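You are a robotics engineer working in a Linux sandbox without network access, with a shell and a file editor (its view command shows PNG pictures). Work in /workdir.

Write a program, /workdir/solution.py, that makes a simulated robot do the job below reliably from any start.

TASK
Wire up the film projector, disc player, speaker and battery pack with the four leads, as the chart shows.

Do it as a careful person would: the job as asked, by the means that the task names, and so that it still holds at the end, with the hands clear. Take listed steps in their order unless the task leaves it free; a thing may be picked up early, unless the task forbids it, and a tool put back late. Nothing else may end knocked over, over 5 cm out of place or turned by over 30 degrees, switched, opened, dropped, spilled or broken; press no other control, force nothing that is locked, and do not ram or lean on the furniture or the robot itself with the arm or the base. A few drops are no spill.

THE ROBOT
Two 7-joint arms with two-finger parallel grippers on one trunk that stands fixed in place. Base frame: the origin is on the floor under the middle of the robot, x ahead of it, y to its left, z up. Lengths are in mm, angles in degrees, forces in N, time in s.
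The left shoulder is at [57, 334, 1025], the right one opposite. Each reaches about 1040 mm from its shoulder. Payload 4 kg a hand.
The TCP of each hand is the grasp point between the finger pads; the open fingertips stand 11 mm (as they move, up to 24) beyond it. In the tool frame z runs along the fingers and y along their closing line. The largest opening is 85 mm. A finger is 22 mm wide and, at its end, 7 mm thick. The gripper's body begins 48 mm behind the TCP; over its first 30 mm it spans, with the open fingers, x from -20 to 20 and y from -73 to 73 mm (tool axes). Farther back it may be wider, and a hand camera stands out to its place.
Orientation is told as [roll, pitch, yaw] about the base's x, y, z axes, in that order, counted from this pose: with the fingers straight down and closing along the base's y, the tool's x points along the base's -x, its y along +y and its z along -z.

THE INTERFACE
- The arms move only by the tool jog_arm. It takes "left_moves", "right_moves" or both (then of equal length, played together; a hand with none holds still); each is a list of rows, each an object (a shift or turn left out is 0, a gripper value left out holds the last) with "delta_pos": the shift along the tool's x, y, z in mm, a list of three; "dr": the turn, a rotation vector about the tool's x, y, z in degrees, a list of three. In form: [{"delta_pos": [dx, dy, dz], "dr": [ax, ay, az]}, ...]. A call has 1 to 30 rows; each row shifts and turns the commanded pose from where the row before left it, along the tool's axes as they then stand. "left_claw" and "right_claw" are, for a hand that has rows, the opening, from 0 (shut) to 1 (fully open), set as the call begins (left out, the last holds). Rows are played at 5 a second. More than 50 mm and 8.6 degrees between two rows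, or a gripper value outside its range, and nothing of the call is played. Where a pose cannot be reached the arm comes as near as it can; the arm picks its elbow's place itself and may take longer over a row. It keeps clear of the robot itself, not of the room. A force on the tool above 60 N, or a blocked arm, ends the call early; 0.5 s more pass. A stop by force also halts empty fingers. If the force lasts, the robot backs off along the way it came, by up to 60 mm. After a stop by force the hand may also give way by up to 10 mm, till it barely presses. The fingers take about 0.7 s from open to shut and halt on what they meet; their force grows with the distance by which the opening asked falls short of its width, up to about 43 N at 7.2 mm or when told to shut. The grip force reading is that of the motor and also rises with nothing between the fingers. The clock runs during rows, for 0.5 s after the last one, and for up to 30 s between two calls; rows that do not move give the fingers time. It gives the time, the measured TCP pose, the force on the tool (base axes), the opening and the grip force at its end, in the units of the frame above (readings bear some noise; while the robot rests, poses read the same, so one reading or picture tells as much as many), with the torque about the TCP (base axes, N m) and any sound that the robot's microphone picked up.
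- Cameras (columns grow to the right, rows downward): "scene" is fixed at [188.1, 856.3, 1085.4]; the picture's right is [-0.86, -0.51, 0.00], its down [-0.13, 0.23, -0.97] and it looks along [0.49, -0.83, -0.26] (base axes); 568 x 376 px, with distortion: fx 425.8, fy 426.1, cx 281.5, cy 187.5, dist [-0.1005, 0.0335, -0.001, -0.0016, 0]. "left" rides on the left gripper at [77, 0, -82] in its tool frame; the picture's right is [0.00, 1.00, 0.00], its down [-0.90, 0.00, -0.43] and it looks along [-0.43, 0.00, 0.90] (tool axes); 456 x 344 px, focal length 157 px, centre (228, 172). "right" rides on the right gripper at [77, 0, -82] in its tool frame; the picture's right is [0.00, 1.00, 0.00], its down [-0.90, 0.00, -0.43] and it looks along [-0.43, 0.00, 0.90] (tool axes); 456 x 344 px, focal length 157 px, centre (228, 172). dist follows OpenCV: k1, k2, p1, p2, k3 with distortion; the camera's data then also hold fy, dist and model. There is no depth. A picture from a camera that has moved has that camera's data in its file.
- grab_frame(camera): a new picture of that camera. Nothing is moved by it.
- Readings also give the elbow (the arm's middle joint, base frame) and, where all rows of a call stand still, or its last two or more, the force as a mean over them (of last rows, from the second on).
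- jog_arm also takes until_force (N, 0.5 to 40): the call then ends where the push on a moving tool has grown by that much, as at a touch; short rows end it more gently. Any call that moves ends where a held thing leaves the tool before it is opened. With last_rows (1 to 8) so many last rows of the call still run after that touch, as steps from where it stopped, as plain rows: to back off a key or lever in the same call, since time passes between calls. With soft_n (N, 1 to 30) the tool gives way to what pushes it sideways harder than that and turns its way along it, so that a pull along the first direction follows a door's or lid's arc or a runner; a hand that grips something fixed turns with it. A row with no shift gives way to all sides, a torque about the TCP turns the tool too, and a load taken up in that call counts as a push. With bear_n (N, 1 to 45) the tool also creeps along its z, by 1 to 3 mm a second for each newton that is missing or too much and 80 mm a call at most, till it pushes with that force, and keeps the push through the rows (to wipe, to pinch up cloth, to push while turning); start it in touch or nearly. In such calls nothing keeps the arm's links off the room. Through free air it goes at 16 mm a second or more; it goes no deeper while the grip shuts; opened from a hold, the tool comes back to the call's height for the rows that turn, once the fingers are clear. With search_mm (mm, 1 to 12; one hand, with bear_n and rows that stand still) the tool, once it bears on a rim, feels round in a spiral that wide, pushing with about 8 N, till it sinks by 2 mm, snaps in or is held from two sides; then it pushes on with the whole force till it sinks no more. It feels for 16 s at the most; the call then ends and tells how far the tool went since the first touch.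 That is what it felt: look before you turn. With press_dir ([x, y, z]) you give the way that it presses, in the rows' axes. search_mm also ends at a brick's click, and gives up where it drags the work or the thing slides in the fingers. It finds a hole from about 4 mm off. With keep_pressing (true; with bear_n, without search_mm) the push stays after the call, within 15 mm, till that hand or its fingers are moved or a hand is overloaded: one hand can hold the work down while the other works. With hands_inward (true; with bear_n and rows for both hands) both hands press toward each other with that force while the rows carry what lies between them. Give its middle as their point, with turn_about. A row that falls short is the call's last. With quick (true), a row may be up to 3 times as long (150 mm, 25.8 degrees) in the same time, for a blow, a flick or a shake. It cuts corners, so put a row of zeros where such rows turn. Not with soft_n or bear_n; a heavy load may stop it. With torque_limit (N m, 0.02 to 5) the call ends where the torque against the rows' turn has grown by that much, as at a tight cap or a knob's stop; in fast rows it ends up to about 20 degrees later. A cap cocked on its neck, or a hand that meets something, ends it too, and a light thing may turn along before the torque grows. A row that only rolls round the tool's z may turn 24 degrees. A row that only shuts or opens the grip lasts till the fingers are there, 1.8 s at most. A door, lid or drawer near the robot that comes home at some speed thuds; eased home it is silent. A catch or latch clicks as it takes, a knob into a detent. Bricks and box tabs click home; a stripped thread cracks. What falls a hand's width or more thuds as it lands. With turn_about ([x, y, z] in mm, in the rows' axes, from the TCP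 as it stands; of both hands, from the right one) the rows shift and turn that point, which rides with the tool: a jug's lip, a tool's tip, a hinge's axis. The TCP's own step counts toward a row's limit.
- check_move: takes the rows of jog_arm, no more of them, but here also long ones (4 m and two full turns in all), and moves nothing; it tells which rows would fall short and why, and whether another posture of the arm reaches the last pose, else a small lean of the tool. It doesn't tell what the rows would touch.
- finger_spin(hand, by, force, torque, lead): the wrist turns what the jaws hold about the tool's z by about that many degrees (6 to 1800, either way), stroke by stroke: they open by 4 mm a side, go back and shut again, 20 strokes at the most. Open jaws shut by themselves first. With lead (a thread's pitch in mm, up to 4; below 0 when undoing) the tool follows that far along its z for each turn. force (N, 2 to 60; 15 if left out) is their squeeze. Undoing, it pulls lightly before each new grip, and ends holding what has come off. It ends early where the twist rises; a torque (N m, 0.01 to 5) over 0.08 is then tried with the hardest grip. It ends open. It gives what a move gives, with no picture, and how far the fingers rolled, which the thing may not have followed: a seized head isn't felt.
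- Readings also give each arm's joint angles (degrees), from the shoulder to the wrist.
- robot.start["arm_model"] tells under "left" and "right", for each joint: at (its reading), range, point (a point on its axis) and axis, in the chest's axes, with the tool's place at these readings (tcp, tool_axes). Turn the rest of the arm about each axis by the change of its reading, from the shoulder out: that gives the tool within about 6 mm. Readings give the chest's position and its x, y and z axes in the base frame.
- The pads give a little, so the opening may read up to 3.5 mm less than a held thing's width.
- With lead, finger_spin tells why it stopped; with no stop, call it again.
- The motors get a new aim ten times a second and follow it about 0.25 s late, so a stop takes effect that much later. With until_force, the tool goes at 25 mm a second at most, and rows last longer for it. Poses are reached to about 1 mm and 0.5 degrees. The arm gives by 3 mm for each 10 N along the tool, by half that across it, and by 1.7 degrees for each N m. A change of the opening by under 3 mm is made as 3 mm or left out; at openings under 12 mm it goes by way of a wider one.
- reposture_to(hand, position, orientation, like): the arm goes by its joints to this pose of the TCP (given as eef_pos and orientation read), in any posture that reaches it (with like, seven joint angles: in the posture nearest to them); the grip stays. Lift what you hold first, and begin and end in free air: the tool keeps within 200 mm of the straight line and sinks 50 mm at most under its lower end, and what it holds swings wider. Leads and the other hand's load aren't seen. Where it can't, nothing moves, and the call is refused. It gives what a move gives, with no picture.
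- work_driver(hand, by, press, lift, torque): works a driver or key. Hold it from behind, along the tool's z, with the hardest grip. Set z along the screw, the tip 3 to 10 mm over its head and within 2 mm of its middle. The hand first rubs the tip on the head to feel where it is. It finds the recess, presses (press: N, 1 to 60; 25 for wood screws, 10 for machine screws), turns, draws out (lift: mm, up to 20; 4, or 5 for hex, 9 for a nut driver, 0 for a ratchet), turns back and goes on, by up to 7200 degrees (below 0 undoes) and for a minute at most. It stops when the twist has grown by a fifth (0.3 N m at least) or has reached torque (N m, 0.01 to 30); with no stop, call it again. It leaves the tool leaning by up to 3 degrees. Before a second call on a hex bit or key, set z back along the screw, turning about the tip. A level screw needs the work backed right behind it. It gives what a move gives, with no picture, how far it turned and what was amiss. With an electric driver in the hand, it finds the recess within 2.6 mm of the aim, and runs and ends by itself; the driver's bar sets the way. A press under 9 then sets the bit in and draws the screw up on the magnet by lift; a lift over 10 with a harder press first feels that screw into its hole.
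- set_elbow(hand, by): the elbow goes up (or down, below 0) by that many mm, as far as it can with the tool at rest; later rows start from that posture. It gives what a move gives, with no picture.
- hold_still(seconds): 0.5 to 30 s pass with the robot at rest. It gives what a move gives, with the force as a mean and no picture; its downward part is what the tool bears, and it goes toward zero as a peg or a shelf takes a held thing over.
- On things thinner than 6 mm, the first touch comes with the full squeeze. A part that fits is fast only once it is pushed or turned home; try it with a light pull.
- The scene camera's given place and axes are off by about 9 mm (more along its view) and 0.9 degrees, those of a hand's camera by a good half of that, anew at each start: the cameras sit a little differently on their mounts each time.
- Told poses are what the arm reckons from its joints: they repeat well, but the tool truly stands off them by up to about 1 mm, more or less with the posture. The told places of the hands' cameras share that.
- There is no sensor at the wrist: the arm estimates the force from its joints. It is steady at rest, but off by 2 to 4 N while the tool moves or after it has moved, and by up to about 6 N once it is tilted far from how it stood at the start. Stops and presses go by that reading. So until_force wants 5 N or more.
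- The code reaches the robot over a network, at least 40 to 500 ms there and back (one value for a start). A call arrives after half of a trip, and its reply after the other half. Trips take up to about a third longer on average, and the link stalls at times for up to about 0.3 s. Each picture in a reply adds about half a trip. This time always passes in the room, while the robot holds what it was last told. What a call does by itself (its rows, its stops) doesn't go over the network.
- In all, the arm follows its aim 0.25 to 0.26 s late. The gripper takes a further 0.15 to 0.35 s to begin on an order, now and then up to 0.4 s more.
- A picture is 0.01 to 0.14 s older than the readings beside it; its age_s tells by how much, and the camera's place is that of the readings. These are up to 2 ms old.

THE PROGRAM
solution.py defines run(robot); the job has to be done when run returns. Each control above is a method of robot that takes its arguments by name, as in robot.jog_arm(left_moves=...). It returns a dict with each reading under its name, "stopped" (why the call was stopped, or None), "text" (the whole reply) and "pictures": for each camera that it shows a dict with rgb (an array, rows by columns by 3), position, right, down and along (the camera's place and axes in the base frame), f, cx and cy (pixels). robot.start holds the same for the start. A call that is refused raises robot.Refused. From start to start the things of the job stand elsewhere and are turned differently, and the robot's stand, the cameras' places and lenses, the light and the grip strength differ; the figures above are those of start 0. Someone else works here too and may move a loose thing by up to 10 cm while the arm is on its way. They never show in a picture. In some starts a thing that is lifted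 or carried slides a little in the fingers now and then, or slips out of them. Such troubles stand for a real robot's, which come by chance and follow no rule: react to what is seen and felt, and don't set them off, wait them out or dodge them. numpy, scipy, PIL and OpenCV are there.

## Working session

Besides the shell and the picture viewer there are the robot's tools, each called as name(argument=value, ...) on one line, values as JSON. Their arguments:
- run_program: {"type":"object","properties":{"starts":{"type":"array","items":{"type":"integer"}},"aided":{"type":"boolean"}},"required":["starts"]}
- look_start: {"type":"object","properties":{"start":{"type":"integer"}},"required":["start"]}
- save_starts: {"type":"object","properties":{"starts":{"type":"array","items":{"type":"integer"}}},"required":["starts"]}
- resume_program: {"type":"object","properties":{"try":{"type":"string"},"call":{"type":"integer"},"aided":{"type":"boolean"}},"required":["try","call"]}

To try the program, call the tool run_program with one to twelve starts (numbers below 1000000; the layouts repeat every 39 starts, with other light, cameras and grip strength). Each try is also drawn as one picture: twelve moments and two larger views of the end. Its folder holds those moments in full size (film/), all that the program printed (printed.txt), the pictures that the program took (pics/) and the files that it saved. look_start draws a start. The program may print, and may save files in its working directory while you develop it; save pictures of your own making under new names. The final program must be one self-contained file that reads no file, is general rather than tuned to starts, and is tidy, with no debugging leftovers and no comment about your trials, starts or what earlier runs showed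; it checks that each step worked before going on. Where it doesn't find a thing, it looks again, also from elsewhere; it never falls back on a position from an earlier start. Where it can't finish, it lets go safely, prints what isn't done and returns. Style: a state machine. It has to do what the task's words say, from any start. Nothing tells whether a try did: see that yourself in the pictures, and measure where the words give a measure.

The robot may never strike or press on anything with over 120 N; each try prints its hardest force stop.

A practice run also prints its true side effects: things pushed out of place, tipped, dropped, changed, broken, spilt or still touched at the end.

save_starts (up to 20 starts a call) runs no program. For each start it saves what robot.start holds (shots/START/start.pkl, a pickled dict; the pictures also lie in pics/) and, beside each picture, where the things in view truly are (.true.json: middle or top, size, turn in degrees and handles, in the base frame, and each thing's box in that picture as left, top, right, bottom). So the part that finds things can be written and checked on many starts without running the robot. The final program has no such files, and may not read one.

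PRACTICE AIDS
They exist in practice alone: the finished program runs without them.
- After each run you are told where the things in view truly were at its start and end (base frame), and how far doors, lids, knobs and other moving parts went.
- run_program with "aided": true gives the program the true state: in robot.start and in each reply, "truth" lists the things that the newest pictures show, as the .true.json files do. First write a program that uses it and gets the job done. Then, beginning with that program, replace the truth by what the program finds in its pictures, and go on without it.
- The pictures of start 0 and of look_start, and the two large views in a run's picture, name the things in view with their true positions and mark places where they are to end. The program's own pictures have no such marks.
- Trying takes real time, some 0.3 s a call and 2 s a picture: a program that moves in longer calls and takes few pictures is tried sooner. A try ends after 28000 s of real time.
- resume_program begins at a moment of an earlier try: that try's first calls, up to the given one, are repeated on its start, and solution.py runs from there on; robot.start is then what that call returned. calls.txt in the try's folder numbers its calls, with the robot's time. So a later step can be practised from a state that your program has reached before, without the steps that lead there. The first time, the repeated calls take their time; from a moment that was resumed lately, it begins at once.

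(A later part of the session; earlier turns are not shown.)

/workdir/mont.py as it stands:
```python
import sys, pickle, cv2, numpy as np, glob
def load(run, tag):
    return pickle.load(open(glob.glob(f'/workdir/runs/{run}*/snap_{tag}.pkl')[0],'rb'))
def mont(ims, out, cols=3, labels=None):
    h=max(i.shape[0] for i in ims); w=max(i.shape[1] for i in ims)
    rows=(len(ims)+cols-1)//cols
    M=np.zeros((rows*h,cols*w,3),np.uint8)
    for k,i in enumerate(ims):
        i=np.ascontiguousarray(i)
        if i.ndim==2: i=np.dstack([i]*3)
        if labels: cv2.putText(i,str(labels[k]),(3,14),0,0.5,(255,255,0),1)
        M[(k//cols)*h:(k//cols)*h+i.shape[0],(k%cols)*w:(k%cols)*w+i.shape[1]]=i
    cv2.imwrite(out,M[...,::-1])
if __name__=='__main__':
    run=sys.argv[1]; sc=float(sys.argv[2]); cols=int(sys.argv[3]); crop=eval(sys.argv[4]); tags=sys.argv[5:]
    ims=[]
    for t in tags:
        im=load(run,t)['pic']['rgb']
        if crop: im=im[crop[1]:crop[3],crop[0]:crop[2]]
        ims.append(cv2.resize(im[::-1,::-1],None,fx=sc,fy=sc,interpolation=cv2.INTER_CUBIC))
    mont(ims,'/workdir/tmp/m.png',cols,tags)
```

```bash
cd /workdir && ls && wc -l src/*.py dev.py dv.py && cat src/01_head.py src/02_view.py
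```

```text
ba0.py
base.py
dev.py
dv.py
exp1.py
exp2.py
exp3.py
exp4.py
exp5.py
exp6.py
exp7.py
exp8.py
geo.py
mk.sh
mont.py
pics
runs
shots
solution.py
src
start0
t1.py
t2.py
t3.py
t4.py
t5.py
t6.py
t7.py
tmp
  236 src/01_head.py
   59 src/02_view.py
  179 src/03_devices.py
  233 src/04_plugs.py
  143 src/05_arm.py
  112 src/06_grasp.py
  457 src/07_job.py
   76 dev.py
   42 dv.py
 1537 total
"""Wires up the film projector, disc player, speaker and battery pack as the chart shows.

The program is a state machine (see Job). It finds the devices, calibrates both hand cameras
on their sockets, and then takes one plug after the other from the table to its socket.
Lengths are in mm, angles in degrees and forces in N, all in the base frame unless told otherwise.
"""
import collections
import enum
import functools
import itertools
from dataclasses import dataclass, replace

import cv2
import numpy as np
from scipy.optimize import least_squares
from scipy.spatial.transform import Rotation

# ---------------------------------------------------------------------------------------------
# The things of the job
# ---------------------------------------------------------------------------------------------

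TABLE_GUESS = 740.0          # usual height of a table; each hand measures the true one
TABLE_RGB = (165, 115, 60)
SOCKET_HEIGHT = 36.0         # of a socket's middle over the table
STRIP_HALF = 12.0            # half height of the light strip that bears the sockets
STRIP_INSET = 5.5            # from the strip's ends to the device's sides
DEVICE_DEPTH = 160.0
SLEEVE = 11.0                # length of the sleeve between a plug's body and its cord
CORD = 4.6                   # thickness of a cord


@dataclass(frozen=True)
class PlugKind:
    """A plug. Its origin is the middle of its body's front, and its x runs towards its pin."""
    name: str
    colour: str
    width: float
    height: float
    length: float
    pin: float
    hole: tuple
    is_round: bool


USB_C = PlugKind("USB-C", "white", 13, 9, 26, 7, (9.3, 3.4), False)
USB_A = PlugKind("USB-A", "white", 17, 10, 26, 10, (13.0, 5.4), False)
HDMI = PlugKind("HDMI", "blue", 21, 12, 27, 9, (14.8, 5.3), False)
BARREL = PlugKind("barrel", "red", 12, 12, 27, 10, (6.1, 6.1), True)
JACK = PlugKind("jack", "green", 11, 11, 27, 14, (4.0, 4.0), True)
KINDS = (USB_C, USB_A, HDMI, BARREL, JACK)
LEAD_RGB = {"white": (250, 230, 185), "blue": (50, 77, 120), "red": (178, 50, 34), "green": (60, 120, 54)}


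@dataclass(frozen=True)
class DeviceKind:
    """A device. Its origin is on the table under the middle of its face, and its x runs into it."""
    name: str
    width: float
    height: float
    body_rgb: tuple
    strip_rgb: tuple
    sockets: tuple           # each: label, distance to the left of the middle, plug kind


BATTERY = DeviceKind("battery pack", 130, 95, (195, 90, 35), (190, 185, 178),
                     (("5 V", 33, USB_A), ("19 V", -33, BARREL)))
PROJECTOR = DeviceKind("film projector", 260, 95, (228, 224, 216), (182, 180, 174),
                       (("19 V IN", 95, BARREL), ("VIDEO IN", 32, HDMI), ("MIC", -32, JACK),
                        ("SOUND OUT", -95, JACK)))
PLAYER = DeviceKind("disc player", 190, 68, (62, 58, 58), (215, 210, 202),
                    (("5 V IN", 45, USB_C), ("VIDEO OUT", -45, HDMI)))
SPEAKER = DeviceKind("speaker", 120, 170, (108, 106, 106), (220, 215, 205), (("SOUND IN", 0, JACK),))
DEVICES = (BATTERY, PROJECTOR, PLAYER, SPEAKER)


@dataclass(frozen=True)
class Socket:
    device: DeviceKind
    label: str
    offset: float
    kind: PlugKind

    @property
    def place(self):
        """Its middle, in the device's frame."""
        return 0.0, self.offset, SOCKET_HEIGHT

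    def __str__(self):
        return f"{self.label} of the {self.device.name}"


SOCKETS = [Socket(device, *entry) for device in DEVICES for entry in device.sockets]


def socket_of(device, label):
    return next(socket for socket in SOCKETS if (socket.device, socket.label) == (device, label))


CHART = {                    # MIC stays empty
    "white": (socket_of(PLAYER, "5 V IN"), socket_of(BATTERY, "5 V")),
    "blue": (socket_of(PLAYER, "VIDEO OUT"), socket_of(PROJECTOR, "VIDEO IN")),
    "red": (socket_of(BATTERY, "19 V"), socket_of(PROJECTOR, "19 V IN")),
    "green": (socket_of(PROJECTOR, "SOUND OUT"), socket_of(SPEAKER, "SOUND IN")),
}

# ---------------------------------------------------------------------------------------------
# Geometry
# ---------------------------------------------------------------------------------------------

FINGERS_DOWN = np.diag([-1.0, 1.0, -1.0])
UP = np.array([0.0, 0.0, 1.0])


def euler(roll, pitch, yaw):
    return Rotation.from_euler("xyz", (roll, pitch, yaw), degrees=True).as_matrix()


def wrap(angle):
    return (angle + 180.0) % 360.0 - 180.0


def grid(*axes):
    """All combinations of the values on the axes, one to a row."""
    return np.stack(np.meshgrid(*axes, indexing="ij"), -1).reshape(-1, len(axes)).astype(float)


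def span(low, high, step):
    return np.linspace(low, high, max(2, int(np.ceil((high - low) / step)) + 1))


@dataclass(frozen=True)
class Pose:
    """A place and axes (the columns of a matrix)."""
    origin: np.ndarray
    axes: np.ndarray

    def __matmul__(self, other):
        return Pose(self.outer(other.origin), self.axes @ other.axes)

    def inverse(self):
        return Pose(-self.origin @ self.axes, self.axes.T)

    def outer(self, points):
        return self.origin + np.asarray(points, float) @ self.axes.T

    def inner(self, points):
        return (np.asarray(points, float) - self.origin) @ self.axes

    def moved(self, x=0.0, y=0.0, z=0.0):
        """Shifted along its own axes."""
        return Pose(self.outer((x, y, z)), self.axes)

    def plus(self, shift):
        """Shifted along the base's axes."""
        return Pose(self.origin + shift, self.axes)

    def turn_to(self, other):
        """The rotation vector, in its own axes, that turns it like the other."""
        return Rotation.from_matrix(self.axes.T @ other.axes).as_rotvec(degrees=True)

    def turned(self, turn):
        """Turned by a rotation vector in its own axes."""
        return Pose(self.origin, self.axes @ Rotation.from_rotvec(turn, degrees=True).as_matrix())

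    @property
    def yaw(self):
        return np.degrees(np.arctan2(-self.axes[0, 1], self.axes[1, 1]))

    @property
    def pitch(self):
        return -np.degrees(np.arcsin(self.axes[2, 0]))


def level_pose(x, y, z, yaw=0.0, pitch=0.0):
    return Pose(np.array([x, y, z], float), euler(0, pitch, yaw))


def hand_pose(x, y, z, yaw=0.0, lean=0.0, roll=0.0):
    """A hand with the fingers down, or leaning so that they point ahead by that angle."""
    return Pose(np.array([x, y, z], float), euler(roll, -lean, yaw) @ FINGERS_DOWN)


def hand_place(hand):
    """The x, y, z, yaw, lean and roll of a hand."""
    roll, pitch, yaw = Rotation.from_matrix(hand.axes @ FINGERS_DOWN).as_euler("xyz", degrees=True)
    return np.array([*hand.origin, yaw, -pitch, roll])


def box_distance(points, low, high):
    """Distance of points from a box along the axes; below zero inside it."""
    out = np.maximum(np.subtract(low, points), np.subtract(points, high))
    return np.linalg.norm(np.maximum(out, 0), axis=-1) + np.minimum(out.max(-1), 0)


# ---------------------------------------------------------------------------------------------
# The gripper's shape, in the tool frame
# ---------------------------------------------------------------------------------------------

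FULL_OPENING = 85.0
FINGER_HALF = 11.0
FINGER_THICKNESS = 7.0


def finger_reach(opening):
    """How far the fingertips stand beyond the TCP; they swing on links as they shut."""
    return np.sqrt(57.2 ** 2 - (opening / 2 - 5) ** 2) - 32.8


def finger_solids(opening):
    """Corner points of convex solids that hold the fingers, their links and the palm."""
    tip, half = finger_reach(opening), opening / 2
    solids = [grid((-20, 20), (-40, 40), (-78, -46))]
    for side in (-1, 1):
        solids.append(np.vstack([grid((-FINGER_HALF, FINGER_HALF), (side * half, side * (half + thickness)), (z,))
                                 for z, thickness in ((tip, FINGER_THICKNESS + 0.5), (tip - 18, 14), (tip - 42, 14))]))
        solids.append(np.vstack([grid((-14, 14), (side * (half + 1), side * (half + 30)), (tip - 40,)),
                                 grid((-20, 20), (side * 6, side * 73), (-70,))]))
    return solids


@functools.cache
def hand_points(opening):
    """Points all over the hand, with its camera, its cable box and the wrist."""
    parts = []
    for solid in finger_solids(opening):
        parts += [solid] + [np.linspace(a, b, 7)[1:-1] for a, b in itertools.combinations(solid, 2)]
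    around = np.radians(np.arange(0, 360, 20))
    for z in span(-240, -78, 15):
        radius = 38 if z > -150 else 46
        parts.append(np.stack([radius * np.cos(around), radius * np.sin(around), np.full_like(around, z)], 1))
    parts.append(grid((-58,), span(-20, 20, 10), span(-120, -83, 10)))
    parts.append(grid((66, 97), (-18, 0, 18), (-115, -83)))
    parts.append(grid((76,), span(-48, 48, 16), (-170, -140)))
    return np.vstack(parts)


# ---------------------------------------------------------------------------------------------
# Pictures
# ---------------------------------------------------------------------------------------------


class View:
    """A hand camera's picture. mount holds the camera's shift and turn from its told pose."""
    NEAREST = 10.0

    def __init__(self, picture, hand, opening, mount=None):
        self.rgb = picture["rgb"].astype(np.float32)
        self.focal, self.centre = picture["f"], np.array([picture["cx"], picture["cy"]])
        u, _, vt = np.linalg.svd(np.stack([picture[key] for key in ("right", "down", "along")], 1))
        self.told = Pose(np.array(picture["position"], float), u @ vt)
        self.hand, self.opening = hand, opening
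        self.camera = self.told if mount is None else self.mounted(mount)
        fingers = [hand.outer(solid) for solid in finger_solids(opening)]
        self.clear = 1.0 - self.covered(fingers, margin=10 if mount is None else 0)

    def mounted(self, mount):
        return self.told.moved(*mount[:3]).turned(mount[3:])

    def project(self, points, camera=None):
        seen = (camera or self.camera).inner(points)
        return self.centre + self.focal * seen[..., :2] / np.maximum(seen[..., 2:], 1e-3)

    def pixel_size(self, point):
        return self.camera.inner(point)[2] / self.focal

    def on_plane(self, pixels, plane):
        """Where the pixels' rays meet the plane x = 0 of a pose."""
        rays = np.concatenate([(pixels - self.centre) / self.focal, np.ones(pixels.shape[:-1] + (1,))], -1)
        rays = rays @ self.camera.axes.T @ plane.axes
        eye = plane.inner(self.camera.origin)
        return eye - rays * (eye[0] / rays[..., :1])

    def sample(self, image, points):
        """The image's values at a two-dimensional array of points; zero outside the picture."""
        pixels = np.clip(self.project(points), -9, 9999).astype(np.float32)
        return cv2.remap(image, pixels[..., 0], pixels[..., 1], cv2.INTER_LINEAR)

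    def covered(self, solids, margin):
        """The pixels that these convex solids cover, widened by a margin."""
        mask = np.zeros(self.rgb.shape[:2], np.uint8)
        for corners in solids:
            depth = self.camera.inner(corners)[:, 2] - self.NEAREST
            cuts = [a + (b - a) * p / (p - q) for a, p in zip(corners, depth) if p > 0
                    for b, q in zip(corners[depth < 0], depth[depth < 0])]
            if depth.max() > 0:
                pixels = self.project(np.vstack([corners[depth > 0], *cuts]))
                cv2.fillConvexPoly(mask, cv2.convexHull(np.round(16 * pixels).astype(np.int32)), 1, shift=4)
        return cv2.dilate(mask, np.ones((2 * margin + 1,) * 2, np.uint8)).astype(np.float32)


def face_points(face, lefts, heights):
    """Points on a device's face, as rows of heights and columns of distances to the left."""
    return face.outer(grid((0,), heights, lefts)[:, (0, 2, 1)].reshape(len(heights), len(lefts), 3))
```

```bash
cd /workdir && cat src/03_devices.py src/04_plugs.py
```

```text
# ---------------------------------------------------------------------------------------------
# Finding the devices and their sockets
# ---------------------------------------------------------------------------------------------


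def face_pattern(device):
    """Points on a device's face and on the table before it, with the log of their colours."""
    end = device.width / 2 - STRIP_INSET
    along = span(-end + 3, end - 3, device.width / 11)
    beside = SOCKET_HEIGHT + np.array([-7, 7])
    body = [6, 20, 52, 62] + ([75, 87] if device.height > 90 else [])
    parts = [(grid((0,), along, beside), device.strip_rgb),
             (grid((0,), (-end + 3, end - 3), (30, 34, 38, 42)), device.strip_rgb),
             (grid((0,), (-end - 3, end + 3), span(26, 46, 3)), device.body_rgb),
             (grid((0,), along, body), device.body_rgb),
             (grid((-12,), along, (0,)), TABLE_RGB)]
    colours = np.vstack([np.tile(np.log(np.add(rgb, 15.0)), (len(points), 1)) for points, rgb in parts])
    return np.vstack([points for points, _ in parts]), colours


def face_scores(view, device, places):
    """How well the picture correlates with the face at each place (rows of x, y, z, yaw)."""
    points, colours = face_pattern(device)
    image = np.dstack([np.log(view.rgb + 15.0), view.clear])
    scores = []
    for part in np.array_split(places, 1 + len(places) // 4000):
        yaw = np.radians(part[:, 3:])
        world = np.stack([part[:, 0:1] + np.cos(yaw) * points[:, 0] - np.sin(yaw) * points[:, 1],
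                          part[:, 1:2] + np.sin(yaw) * points[:, 0] + np.cos(yaw) * points[:, 1],
                          part[:, 2:3] + points[:, 2]], -1)
        got = view.sample(image, world)
        seen = (got[..., 3:] > 0.99).astype(np.float32)
        count = seen.sum(1, keepdims=True) + 1e-6
        found, wanted = (seen * (v - (seen * v).sum(1, keepdims=True) / count)
                         for v in (got[..., :3], colours[None].astype(np.float32)))
        power = [(v * v).sum((1, 2)) + 1e-6 for v in (found, wanted)]
        likeness = (found * wanted).sum((1, 2)) / np.sqrt(power[0] * power[1])
        contrast = np.minimum(1.0, 2.0 * np.sqrt(np.minimum(power[0] / power[1], power[1] / power[0])))
        scores.append(likeness * contrast * np.minimum(1.0, 2.2 * count.ravel() / len(points)))
    return np.concatenate(scores)


def search_face(view, device, places):
    """The best of the places, refined, with its score."""
    scores = face_scores(view, device, places)
    best = places[scores.argmax()]
    for shift, turn in ((3.0, 2.0), (1.0, 0.7)):
        steps = np.arange(-4, 5)
        places = best + grid(shift * steps, shift * steps, (0,), turn * steps)
        scores = face_scores(view, device, places)
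        best = places[scores.argmax()]
    return level_pose(*best), scores.max()


class HoleMap:
    """How much like a socket's dark hole the face looks, up to a reach round the hole's place."""
    STEP = 0.25

    def __init__(self, view, face, offset, kind, reach, border):
        self.middle = np.array([offset, SOCKET_HEIGHT])
        self.slack = int(reach / self.STEP)
        self.likeness = np.zeros((2 * self.slack + 1,) * 2, np.float32)
        size = view.pixel_size(face.outer((0, *self.middle)))
        if not 0 < size < 0.6 * min(kind.hole):
            return
        half = np.array(kind.hole) / 2
        extent = np.round((half + border) / self.STEP).astype(int)
        across, up = np.meshgrid(*(self.STEP * np.arange(-n, n + 1) for n in extent))
        hole = np.hypot(across, up) < half[0] if kind.is_round else (abs(across) < half[0]) & (abs(up) < half[1])
        hole = cv2.GaussianBlur(hole.astype(np.float32), (0, 0), 0.7 * size / self.STEP)
        points = face_points(face, *(m + self.STEP * np.arange(-n, n + 1)
                                     for m, n in zip(self.middle, extent + self.slack)))
        patch = view.sample(view.rgb.mean(2), points)
        inside, around, clear = (cv2.matchTemplate(image, weight / weight.sum(), cv2.TM_CCORR) for image, weight in
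                                 ((patch, hole ** 3), (patch, (1 - hole) ** 3), (view.sample(view.clear, points), hole)))
        self.likeness = cv2.matchTemplate(patch, 1 - hole, cv2.TM_CCOEFF_NORMED)
        self.likeness[(inside > 0.75 * around) | (around < 20) | (clear < 0.9)] = 0

    def cells(self, spots):
        return np.round((spots - self.middle) / self.STEP).astype(int) + self.slack

    def merit(self, spots):
        """The best likeness near each of these spots on the face, from 0 (no hole) to 1."""
        near = cv2.GaussianBlur(cv2.dilate(self.likeness, np.ones((13, 13), np.uint8)), (0, 0), 2)
        column, row = np.clip(self.cells(spots) + 1, 0, len(near) + 1).T
        return np.clip((np.pad(near, 1)[row, column] - 0.6) / 0.4, 0, 1)

    def peak(self, spot):
        """The middle of the hole that shows near that spot, or None."""
        cells = np.moveaxis(np.indices(self.likeness.shape)[::-1], 0, -1)
        near = self.likeness * (np.linalg.norm(cells - self.cells(spot), axis=-1) * self.STEP < 3.0)
        best = cells.reshape(-1, 2)[near.argmax()]
        if near.max() < 0.8 or abs(best - self.slack).max() > self.slack - 3:
            return None
        weight = np.clip(self.likeness - near.max() + 0.04, 0, None)
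        weight *= np.linalg.norm(cells - best, axis=-1) * self.STEP < 1.5
        return self.middle + self.STEP * (np.tensordot(weight, cells, 2) / weight.sum() - self.slack)


def find_holes(view, sockets, face, reach, border=4.0):
    """Those of a face's sockets that show as holes, with the face up to reach off: the pixel of each."""
    maps = [HoleMap(view, face, socket.offset, socket.kind, reach + 3, border) for socket in sockets]
    errors = grid(span(-reach, reach, 4), span(-reach, reach, 1.5), span(-reach / 2, reach / 2, 1.5), (-6, -3, 0, 3, 6))
    turn = np.radians(errors[:, 3])
    spots = []
    for socket in sockets:
        points = errors[:, :3] + socket.offset * np.stack([-np.sin(turn), np.cos(turn), 0 * turn], 1) + SOCKET_HEIGHT * UP
        spots.append(view.on_plane(view.project(face.outer(points)), face)[:, 1:])
    merit = sum(holes.merit(places) for holes, places in zip(maps, spots))
    best = np.argmax(merit - 0.05 * np.linalg.norm(errors / (reach, reach, reach, 10), axis=1))
    peaks = {socket: holes.peak(places[best]) for socket, holes, places in zip(sockets, maps, spots)}
    return {socket: view.project(face.outer((0, *peak))) for socket, peak in peaks.items() if peak is not None}


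def find_strip_edge(view, device, face):
    """Pixels along the lower edge of the strip."""
    step = 0.25
    lefts = span(-device.width / 2 + 12, device.width / 2 - 12, 3.0)
    heights = SOCKET_HEIGHT - STRIP_HALF + step * np.arange(-20, 21)
    points = face_points(face, lefts, heights)
    contrast = np.subtract(device.strip_rgb, device.body_rgb).astype(np.float32)
    profile = view.sample(view.rgb @ (contrast / np.linalg.norm(contrast)), points)
    slope = np.gradient(cv2.GaussianBlur(profile, (1, 9), 2), axis=0)
    peak = slope.max(0)
    usable = (view.sample(view.clear, points).min(0) > 0.99) & (peak > 0)
    usable &= abs(slope.argmax(0) - 20) < 15
    if usable.sum() < 8:
        return np.zeros((0, 2))
    usable &= peak > 0.4 * np.median(peak[usable])
    weight = np.clip(slope - 0.6 * peak, 0, None)[:, usable]
    weight[abs(np.arange(41)[:, None] - slope.argmax(0)[usable]) > 8] = 0
    edge = (weight * heights[:, None]).sum(0) / weight.sum(0)
    return view.project(face.outer(np.stack([0 * edge, lefts[usable], edge], 1)))


def refine_face(view, device, sockets, face, reach, border=4.0):
    """Fits a face's place to its empty sockets and its yaw to its strip. Gives it and the sockets seen."""
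    holes = find_holes(view, sockets, face, reach, border) if sockets else {}
    for use_edge in (False, True, True):
        edge = find_strip_edge(view, device, face) if use_edge else np.zeros((0, 2))
        start = np.array([*face.origin[:2], face.yaw, 0.0])

        def misfit(p):
            pose = level_pose(p[0], p[1], face.origin[2], p[2])
            off_line = view.on_plane(edge, pose)[:, 2] - (SOCKET_HEIGHT - STRIP_HALF + p[3])
            off_hole = [2.0 * (view.project(pose.outer(socket.place)) - pixel) for socket, pixel in holes.items()]
            return np.concatenate([off_line, *off_hole, (p - start) * (0.01, 0.01, 0.1, 0.7)])

        x, y, yaw, _ = least_squares(misfit, start, loss="cauchy" if use_edge else "linear", f_scale=0.6).x
        face = level_pose(x, y, face.origin[2], yaw)
    return face, [socket for socket, pixel in holes.items()
                  if np.linalg.norm(view.project(face.outer(socket.place)) - pixel) < 1.5]


def calibrate(sightings, faces):
    """Solves for a camera's mount, the table's height and the faces from holes seen in several views.

    Each sighting is a view, a socket and its pixel. Also gives the likely error of the mount.
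    """
    devices = list({socket.device: None for _, socket, _ in sightings})
    start = np.concatenate([np.zeros(6), [TABLE_GUESS]] + [[*faces[d].origin[:2], faces[d].yaw] for d in devices])
    doubt = np.array([30.0] * 3 + [3.0] * 3 + [100.0] + [300.0, 300.0, 20.0] * len(devices))

    def poses(p):
        return {d: level_pose(p[7 + 3 * i], p[8 + 3 * i], p[6], p[9 + 3 * i]) for i, d in enumerate(devices)}

    def misfit(p):
        placed = poses(p)
        cameras = {view: view.mounted(p[:6]) for view in {sighting[0] for sighting in sightings}}
        errors = [view.project(placed[socket.device].outer(socket.place), cameras[view]) - pixel
                  for view, socket, pixel in sightings]
        return np.concatenate(errors + [(p - start) / doubt])

    fit = least_squares(misfit, start, loss="soft_l1", f_scale=0.3)
    scatter = max(0.15, 1.5 * np.median(abs(fit.fun[:2 * len(sightings)])))
    error = scatter * np.sqrt(np.diag(np.linalg.inv(fit.jac.T @ fit.jac))[:3].sum())
    return fit.x[:6], fit.x[6], poses(fit.x), error


# ---------------------------------------------------------------------------------------------
# Finding the plugs
# ---------------------------------------------------------------------------------------------


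@dataclass(frozen=True)
class Plug:
    kind: PlugKind
    pose: Pose
    score: float = 1.0

    @property
    def middle(self):
        return self.pose.outer((-self.kind.length / 2, 0, 0))

    def holds(self, point):
        """Whether the point is on or next to it, seen from above."""
        x, y, _ = self.pose.inner(point)
        return -self.kind.length - SLEEVE - 6 < x < self.kind.pin and abs(y) < 9

    def solids(self):
        """Corner points of its body and of its sleeve."""
        return [self.pose.outer(points) for points in plug_solids(self.kind)]

    def pin_solid(self):
        across, up = np.array(self.kind.hole) / 2
        return self.pose.outer(grid((0, self.kind.pin), (-across, across), (-up, up)))

    def cord_solid(self):
        """The space in which its cord may run on."""
        end = -self.kind.length - SLEEVE
        return self.pose.outer(np.vstack([grid((end,), (-4, 4), (0,)), grid((end - 20,), (-16, 16), (-5, 5))]))


@functools.cache
def plug_solids(kind):
    def ring(x, across, up, rounding):
        angles = np.radians(np.arange(11.25, 360, 22.5))
        y, z = np.cos(angles), np.sin(angles)
        return np.stack([np.full_like(y, x), np.sign(y) * (across - rounding) + rounding * y,
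                         np.sign(z) * (up - rounding) + rounding * z], 1)

    across, up = kind.width / 2, kind.height / 2
    rounding = up if kind.is_round else 2.0
    body = [ring(x, across, up, rounding) for x in (-1, 1 - kind.length)]
    body += [ring(x, across - 1, up - 1, rounding - 1) for x in (0, -kind.length)]
    sleeve = [ring(-kind.length, 3.7, 3.7, 3.7), ring(-kind.length - SLEEVE, 2.8, 2.8, 2.8)]
    return np.vstack(body), np.vstack(sleeve)


class LeadView:
    """A view told apart by colour: shares[colour] is the share of each pixel that this lead covers."""

    def __init__(self, view, table, hidden, front):
        self.view, self.table = view, table
        self.open = view.clear * (1.0 - view.covered(hidden, margin=1))
        around = grid(front + span(-190, -10, 5), view.camera.origin[1] + span(-150, 150, 5), (table,))[None]
        wood = view.sample(view.rgb, around)[view.sample(self.open, around) > 0.99]
        wood = np.median(wood if len(wood) > 50 else view.rgb[:120].reshape(-1, 3), axis=0)
        self.shares = self._unmix(cv2.GaussianBlur(view.rgb, (0, 0), 0.6) * (TABLE_RGB / wood))

    @staticmethod
    def _unmix(rgb):
        """Explains each pixel as a mix of the table's colour and of one lead's, in any light."""
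        shares, errors = {}, {}
        for colour, lead in LEAD_RGB.items():
            basis = np.array([TABLE_RGB, lead], float)
            parts = rgb @ np.linalg.pinv(basis)
            parts[..., 0] = np.maximum(parts[..., 0], -0.25 * parts[..., 1])
            errors[colour] = np.linalg.norm(rgb - parts @ basis, axis=-1)
            shares[colour] = np.clip(parts[..., 1] / np.maximum(parts.sum(-1), 0.25), 0, 1)
            if colour == "white":
                shares[colour] *= np.clip(parts.sum(-1) / 0.4, 0, 1)
        rivals = {"white": ("red", "green"), "blue": ("red", "green"),
                  "red": ("white", "blue", "green"), "green": ("white", "blue", "red")}
        for colour, others in rivals.items():
            shares[colour] *= errors[colour] <= np.min([errors[other] for other in others], axis=0) + 2.0
        # White is a mix of blue and the table's colour, too: only the core of a blue thing tells them apart.
        near = {colour: cv2.dilate((shares[colour] > 0.62).astype(np.uint8), np.ones((5, 5), np.uint8))
                for colour in ("blue", "red", "green")}
        shares["white"] *= 1 - np.max(list(near.values()), axis=0)
        shares["blue"] *= near["blue"]
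        return {colour: share.astype(np.float32) for colour, share in shares.items()}

    def others(self, colour):
        return np.max([share for other, share in self.shares.items() if other != colour], axis=0)

    def clutter(self, apart_from=None):
        """Pictures of all that lies on the table, and of what is thicker than a cord."""
        taken = (np.max(list(self.shares.values()), axis=0) * self.open > 0.5).astype(np.float32)
        if apart_from:
            taken *= 1 - self.view.covered(apart_from.solids() + [apart_from.pin_solid()], 1)
        size = self.view.pixel_size(apart_from.middle) if apart_from else 1.0
        disc = cv2.getStructuringElement(cv2.MORPH_ELLIPSE, (2 * int(1.0 * CORD / size) + 1,) * 2)
        return taken, cv2.morphologyEx(taken, cv2.MORPH_OPEN, disc)

    def follow_cord(self, plug, length):
        """Poses every few mm along a plug's cord, each with how surely it shows there (0 to 1)."""
        step, turns = 5.0, np.arange(-30, 31, 3)
        own, others = self.shares[plug.kind.colour] * self.open, self.others(plug.kind.colour)
        pose = level_pose(*plug.pose.outer((-plug.kind.length - SLEEVE, 0, 0))[:2], self.table + CORD / 2, plug.pose.yaw)
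        trail = []
        for _ in range(int(length / step)):
            ways = [pose.turned((0, 0, turn)) for turn in turns]
            fan = np.array([way.outer(grid((-step, -2 * step), (-1.2, 0, 1.2), (0,))) for way in ways])
            shows = self.view.sample(own, fan).mean(1)
            best = np.argmax(shows - 0.002 * abs(turns))
            hidden = np.maximum(self.view.sample(others, fan), 1 - self.view.sample(self.open, fan))[best].max()
            pose = ways[best].moved(-step)
            trail.append((pose, max(min(1.0, shows[best] / 0.5), 0.7 * hidden)))
        return trail

    def cord_ends(self, kind, xs, ys):
        """Likely poses of such plugs on the table, the best first, within these evenly spaced ranges."""
        step = xs[1] - xs[0]
        points = grid(xs, ys, (self.table + kind.height / 2,)).reshape(len(xs), len(ys), 3)
        top = self.view.sample(self.shares[kind.colour] * self.open, points)
        axis = step * np.arange(-int(44 / step), int(44 / step) + 1)
        cells = grid(axis, axis, (0,)).reshape(len(axis), len(axis), 3)
        half, end, yaws, scores = kind.width / 2, kind.length / 2, np.arange(0, 360, 15), []
        for yaw in yaws:
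            x, y, _ = np.moveaxis(cells @ euler(0, 0, yaw), -1, 0)
            zones = ((abs(x) < end - 2) & (abs(y) < half - 1),
                     (abs(x + end + 12) < 8) & (abs(y) < 2.5),
                     (abs(x - end - 18) < 7) & (abs(y) < half + 2),
                     (abs(x) < end + 8) & (abs(abs(y) - half - 9) < 3))
            body, cord, ahead, beside = (cv2.filter2D(top, -1, (zone / zone.sum()).astype(np.float32),
                                                      borderType=cv2.BORDER_CONSTANT) for zone in zones)
            scores.append(body * (0.6 + 0.4 * cord) - 0.9 * ahead - 0.7 * beside)
        best, yaws = np.max(scores, axis=0), yaws[np.argmax(scores, axis=0)]
        poses = []
        while len(poses) < 5 and best.max() > 0.4:
            cell = np.unravel_index(best.argmax(), best.shape)
            poses.append(level_pose(*points[cell], yaws[cell]).moved(end))
            best[np.linalg.norm(points - points[cell], axis=-1) < 14] = 0
        return poses


class Outline:
    """Compares the outline of a plug, near a given pose, with a view."""

    def __init__(self, leads, plug, width=5):
        self.view, self.kind = leads.view, plug.kind
        doubtful = [plug.cord_solid()] + ([plug.pin_solid()] if plug.kind.colour == "white" else [])
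        inside = self.view.covered(plug.solids(), 0)
        used = self.view.covered(plug.solids(), width) * leads.open
        self.seen = (inside * used).sum() / max(inside.sum(), 1)
        used *= (1 - self.view.covered(doubtful, 1) * (1 - inside)) * (leads.others(plug.kind.colour) < 0.4)
        self.pixels = np.argwhere(used > 0)[:, ::-1].astype(float)
        self.shares = leads.shares[plug.kind.colour][used > 0]
        core = leads.shares[plug.kind.colour][inside * used > 0]
        self.shares = np.minimum(1.0, self.shares / max(0.7, np.median(core) if len(core) else 1.0))

    def drawn(self, pose):
        depth = np.inf
        for points in plug_solids(self.kind):
            corners = self.view.project(pose.outer(points))
            corners = corners[cv2.convexHull(corners.astype(np.float32), returnPoints=False).ravel()]
            edges = np.roll(corners, -1, axis=0) - corners
            normals = edges[:, ::-1] * (1, -1) / (np.linalg.norm(edges, axis=1, keepdims=True) + 1e-9)
            depth = np.minimum(depth, (self.pixels @ normals.T - (corners * normals).sum(1)).max(1))
        return 0.5 - 0.5 * np.tanh(depth / 1.1)

    def misfit(self, pose):
        return self.drawn(pose) - self.shares

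    def overlap(self, pose):
        """From 0 to 1: how well the outline and the pixels of the lead's colour agree."""
        drawn = self.drawn(pose)
        return np.minimum(drawn, self.shares).sum() / (np.maximum(drawn, self.shares).sum() + 5.0)


def fit_plug(leads, plug, doubt=(10.0, 10.0, 30.0)):
    """Fits a level plug to a view. doubt: how far it may be off lengthwise, sideways and in yaw."""
    middle, half = Pose(plug.middle, plug.pose.axes), plug.kind.length / 2

    def pose_for(change):
        return middle.moved(*change[:2]).turned((0, 0, change[2])).moved(half)

    change = np.zeros(3)
    for width in (6, 4):
        outline = Outline(leads, plug, width)
        if len(outline.pixels) < 30:
            return replace(plug, score=0.0)
        change = least_squares(lambda c: np.concatenate([outline.misfit(pose_for(c)), 0.5 * c / doubt]), change,
                               loss="soft_l1", f_scale=0.4, xtol=1e-3, ftol=1e-4, max_nfev=25).x
        plug = replace(plug, pose=pose_for(change))
    return replace(plug, score=outline.overlap(plug.pose) * min(1.0, 3 * outline.seen))


def distinct(plugs):
    """The plugs, the best first, without those that lie where a better one of their colour does."""
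    kept = []
    for plug in sorted(plugs, key=lambda p: -p.score):
        if not any(other.kind.colour == plug.kind.colour and other.holds(plug.middle) for other in kept):
            kept.append(plug)
    return kept


def find_plugs(leads, kinds, xs, ys):
    """The plugs of these kinds that lie on the table within the ranges."""
    fits = [fit_plug(leads, Plug(kind, pose))
            for kind in kinds for pose in leads.cord_ends(kind, xs, ys)]
    fits = [replace(plug, score=plug.score * (0.6 + 0.4 * np.mean([sure for _, sure in leads.follow_cord(plug, 20)])))
            for plug in fits if plug.score > 0.5]
    return distinct([plug for plug in fits if plug.score > 0.62])


class HoldPicture:
    """How the rear and the front of a held plug look to the hand's camera, to tell when it slides."""
    SLACK, FINE = 7, 4       # pixels that are searched, and steps to a pixel

    def __init__(self, leads, plug):
        view, kind = leads.view, plug.kind
        light = cv2.GaussianBlur(np.log(view.rgb.mean(2) + 20), (0, 0), 0.7)
        marks = ((np.sqrt(abs(cv2.Sobel(light, -1, 0, 1))), (-kind.length, 0, kind.height / 4), 7, 0.55),
                 (leads.shares[kind.colour], (0, 0, kind.height / 2), 4, 0.35))
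        self.patches = []
        for image, point, rows, breadth in marks:
            across = np.linspace(-breadth, breadth, 21) * kind.width
            down = np.arange(-(rows + self.SLACK) * self.FINE, (rows + self.SLACK) * self.FINE + 1) / self.FINE
            pixels = (view.project(plug.pose.outer(point)) + grid(down, across)[:, ::-1]).astype(np.float32)
            self.patches.append(cv2.remap(image, pixels.reshape(len(down), -1, 2), None, cv2.INTER_LINEAR))

    def slides(self, later):
        """By how many pixels the rear and the front have moved in a later picture."""
        slack, slides = self.SLACK * self.FINE, []
        for before, now in zip(self.patches, later.patches):
            likeness = cv2.matchTemplate(now, before[slack:-slack], cv2.TM_CCOEFF_NORMED).ravel()
            slides.append((likeness.argmax() - slack) / self.FINE if likeness.max() > 0.3 else self.SLACK)
        return np.array(slides)
```

```bash
cd /workdir && cat src/05_arm.py src/06_grasp.py
```

```text
# ---------------------------------------------------------------------------------------------
# Moving an arm
# ---------------------------------------------------------------------------------------------


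class Arm:
    """One arm with its gripper and its camera."""
    ROWS_PER_CALL = 30
    TURN_PER_ROW = 7.0
    LEAST_YAW = -95.0        # of the left wrist, which turns far the other way; the right one mirrors it

    def __init__(self, robot, name):
        self.robot, self.name = robot, name
        self.side = 1 if name == "left" else -1
        self.reading = robot.start
        self.aim = self.pose             # the commanded pose, from which the next rows count
        self.mount = None                # the camera's true place on the hand, once it is known
        self.table = TABLE_GUESS         # the table's height as this arm reckons it
        self.sounds = ""

    @property
    def pose(self):
        return Pose(np.array(self.reading[f"{self.name}_eef_pos"], float),
                    euler(*self.reading[f"{self.name}_orientation"]) @ FINGERS_DOWN)

    @property
    def force(self):
        return np.array(self.reading[f"{self.name}_contact_force"], float)

    @property
    def opening(self):
        return self.reading[f"{self.name}_grip_width"]

    def look(self):
        picture = self.robot.grab_frame(camera=self.name)["pictures"][self.name]
        return View(picture, self.pose, self.opening, self.mount)

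    def line(self, start, goal, step, turn=TURN_PER_ROW):
        """Poses on the way from start to goal, turning the way that the wrist can."""
        first, last = hand_place(start), hand_place(goal)
        for place in (first, last):
            place[3] = self.side * ((self.side * place[3] - self.LEAST_YAW) % 360 + self.LEAST_YAW)
        way = last - first
        count = int(max(np.linalg.norm(way[:3]) / step, np.linalg.norm(way[3:]) / turn)) + 1
        return [hand_pose(*first + way * k / count) for k in range(1, count)] + [goal]

    def route(self, goals, step, turn=TURN_PER_ROW):
        return [pose for a, b in itertools.pairwise([self.aim, *goals]) for pose in self.line(a, b, step, turn)]

    def _rows(self, poses):
        return [{"delta_pos": a.inner(b.origin).tolist(), "dr": a.turn_to(b).tolist()}
                for a, b in itertools.pairwise([self.aim, *poses])]

    def can_reach(self, goals):
        rows = self._rows(self.route(goals, step=200, turn=45))
        return "fall short" not in self.robot.check_move(**{f"{self.name}_moves": rows})["text"]

    def play(self, poses, opening=None, **options):
        """Goes through the poses, one to a row. Gives whether nothing stopped it."""
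        if opening is not None:
            options[f"{self.name}_claw"] = float(np.clip(opening / FULL_OPENING, 0, 1))
        for first in range(0, len(poses), self.ROWS_PER_CALL):
            part = poses[first:first + self.ROWS_PER_CALL]
            self.reading = self.robot.jog_arm(**{f"{self.name}_moves": self._rows(part)}, **options)
            self.sounds += str(self.reading.get("heard", ""))
            self.aim = self.pose if self.reading["stopped"] else part[-1]
            if self.reading["stopped"]:
                return False
        return True

    def move(self, *goals, step=40.0, opening=None, **options):
        """Goes through the goals in straight lines. Gives whether it got to the last."""
        self.play(self.route(goals, step), opening, **options)
        there = np.linalg.norm(self.pose.origin - goals[-1].origin) < 6 and \
            np.linalg.norm(self.pose.turn_to(goals[-1])) < 4
        if not there:
            self.aim = self.pose
        return there

    def settle(self, goal):
        """Takes out what the arm stands off a goal that it was just sent to."""
        for _ in range(2):
            error = goal.origin - self.pose.origin
            if 0.5 < abs(error).max() < 4:
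                self.play([self.aim.plus(0.9 * error)])

    def set_opening(self, opening):
        self.play([self.aim] * 3, opening)


# ---------------------------------------------------------------------------------------------
# What is known of the table
# ---------------------------------------------------------------------------------------------


class Bench:
    """Where the devices stand and which sockets hold their plug."""

    def __init__(self):
        self.faces = {}
        self.filled = set()

    @property
    def front(self):
        """The x of the foremost face."""
        return min(face.origin[0] for face in self.faces.values())

    def face(self, device, arm):
        """A device's pose, at the height at which this arm finds the table."""
        face = self.faces[device]
        return face.plus((arm.table - face.origin[2]) * UP)

    def seat(self, socket, arm):
        """The pose of a plug that is home in the socket."""
        return self.face(socket.device, arm).moved(*socket.place)

    def empty(self, device):
        return [socket for socket in SOCKETS if socket.device is device and socket not in self.filled]

    def boxes(self, with_plugs=True):
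        """What stands on the table: each a pose and two corners."""
        boxes = []
        for device, face in self.faces.items():
            half = device.width / 2
            boxes.append((face, (0, -half, 0), (DEVICE_DEPTH, half, device.height)))
            boxes.append((face, (20, -half - 30, 0), (DEVICE_DEPTH, half + 30, 30)))       # its rails
        for socket in self.filled if with_plugs else ():
            half = np.array([socket.kind.width, socket.kind.height]) / 2
            boxes.append((self.faces[socket.device].moved(*socket.place),
                          (-socket.kind.length - SLEEVE - 5, *-half), (0, *half)))
        return boxes

    def room(self, hand, opening):
        """How far a hand in this pose is from all that stands on the table."""
        points = hand.outer(hand_points(int(np.ceil(opening))))
        return min([box_distance(pose.inner(points), low, high).min() for pose, low, high in self.boxes()] + [999.0])

    def leads_in(self, view, arm, with_plugs=True):
        """The leads in a view, as far as they show against the table."""
        hidden = [pose.outer(grid(*zip(np.subtract(low, 2), np.add(high, 2)))) for pose, low, high in self.boxes(with_plugs)]
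        return LeadView(view, arm.table, hidden, self.front)


# ---------------------------------------------------------------------------------------------
# Planning grasps
# ---------------------------------------------------------------------------------------------

TIP_GAP = 0.8                # between the shut fingertips and the table
SOCKET_LEANS = (20, 27, 33)  # the hand leans back to keep clear of the devices


class Purpose(enum.IntEnum):
    PLUG_IN = enum.auto()        # a firm grip on the plug's body
    SHIFT = enum.auto()          # a grip on its body that only serves to lay it elsewhere
    TUG = enum.auto()            # a grip on its cord, to the same end


@dataclass(frozen=True)
class Footing:
    """Where the fingertips stand: a place in the plug's frame, and their gaps to the table and to its sides."""
    purpose: Purpose
    place: Pose
    width: float
    height: float
    left: float
    right: float

    @property
    def opening(self):
        return self.width + self.left + self.right

    def hand(self, plug, table, turn, lean):
        place = plug.pose @ self.place
        axes = hand_pose(0, 0, 0, place.yaw + turn, lean).axes
        tips = place.outer((0, (self.left - self.right) / 2, 0))
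        tips[2] = table + self.height + FINGER_HALF * abs(np.sin(np.radians(lean)))
        return Pose(tips - finger_reach(self.width) * axes[:, 2], axes)

    def blocked_area(self, plug, leads, clutter):
        """The area of other things where the fingers come down and shut."""
        half, outside = self.width / 2, FINGER_THICKNESS + 1.0
        across = np.concatenate([np.arange(half + 0.5, half + self.left + outside),
                                 -np.arange(half + 0.5, half + self.right + outside)])
        points = (plug.pose @ self.place).outer(grid(np.arange(-FINGER_HALF, FINGER_HALF + 1), across, (0,)))[None]
        points[..., 2] = leads.table + CORD / 2
        everything, thick_things = clutter
        return leads.view.sample(thick_things if self.height > CORD else everything, points).sum()


@dataclass(frozen=True)
class Grasp:
    footing: Footing
    turn: float
    lean: float

    def hand(self, plug, arm):
        return self.footing.hand(plug, arm.table, self.turn, self.lean)


def is_crossed(plug, leads, clutter):
    """Whether a cord runs over or under the plug's body, so that it may not lie flat."""
    along = np.arange(-plug.kind.length + 3, 5)
    sides = [plug.pose.outer(grid(along, (side * (plug.kind.width / 2 + 3),), (CORD / 2 - plug.kind.height / 2,)))
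             for side in (-1, 1)]
    return all(leads.view.sample(clutter[0], points[None]).sum() > 2 for points in sides)


def is_covered(plug, leads):
    """Whether another lead lies on the plug."""
    top = plug.pose.outer(grid(np.arange(-plug.kind.length - 4, -2), (-2, 0, 2), (plug.kind.height / 2,)))
    return (leads.view.sample(leads.others(plug.kind.colour), top[None]) > 0.6).sum() > 6


def free_footings(plug, leads):
    """The footings that are free of other things, the best first."""
    clutter, width = leads.clutter(apart_from=plug), plug.kind.width
    sides = ((6, 6), (3, 3), (1.2, 5), (5, 1.2), (1.5, 1.5))
    footings = []
    if not is_covered(plug, leads):
        purposes = (Purpose.SHIFT,) if is_crossed(plug, leads, clutter) else (Purpose.PLUG_IN, Purpose.SHIFT)
        for purpose, back, gaps in itertools.product(purposes, (14.5, 18, 21, 10, 5, 27), sides):
            if purpose is Purpose.SHIFT or 14 < back < 22:
                footings.append(Footing(purpose, level_pose(-back, 0, 0), width, TIP_GAP, *gaps))
        if not plug.kind.is_round:
            footings += [Footing(Purpose.SHIFT, level_pose(-back, 0, 0), width, CORD + 0.6, 3, 3) for back in (13, 7, 20)]
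    for pose, sure in leads.follow_cord(plug, 130):
        if sure < 0.5:
            break
        footings += [Footing(Purpose.TUG, plug.pose.inverse() @ pose, 9.0, TIP_GAP - 0.3, gap, gap) for gap in (4, 1.5)]
    return [footing for footing in footings if footing.blocked_area(plug, leads, clutter) < 4]


def grasps_for(plug, footings, purpose, socket, arm, bench):
    """Yields the grasps for that purpose that keep the hand clear of the devices."""
    turns, leans = ((0,), SOCKET_LEANS) if purpose is Purpose.PLUG_IN else ((0, 180), (0, 12, -12, 25, -25))
    for footing, lean, turn in itertools.product([f for f in footings if f.purpose is purpose][:10], leans, turns):
        grasp = Grasp(footing, turn, lean)
        hand = grasp.hand(plug, arm)
        home = bench.seat(socket, arm) @ plug.pose.inverse() @ hand
        if all(bench.room(hand.plus(up * UP), footing.opening) > 3 for up in (0, 15, 30, 45, 60)) and \
                (purpose is not Purpose.PLUG_IN or bench.room(home, footing.width + 12) > 2.5):
            yield grasp


def free_spot(leads, near, front):
    """A place for a plug's middle, near a point, with room for the fingers round it."""
    xs, ys = front + np.arange(-230, -20, 2.0), near[1] + np.arange(-150, 151, 2.0)
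    points = grid(xs, ys, (leads.table + CORD / 2,)).reshape(len(xs), len(ys), 3)
    taken = leads.view.sample(leads.clutter()[0], points) + 0.2 * (1 - leads.view.sample(leads.open, points))
    crowd = cv2.blur(taken, (21, 27)) + 0.5 * cv2.blur(taken, (35, 41))
    cost = 900 * crowd + np.linalg.norm(points[..., :2] - near[:2], axis=-1)
    cost[(xs > front - 60) | (xs < front - 180)] = np.inf
    return points[np.unravel_index(cost.argmin(), cost.shape)]
```

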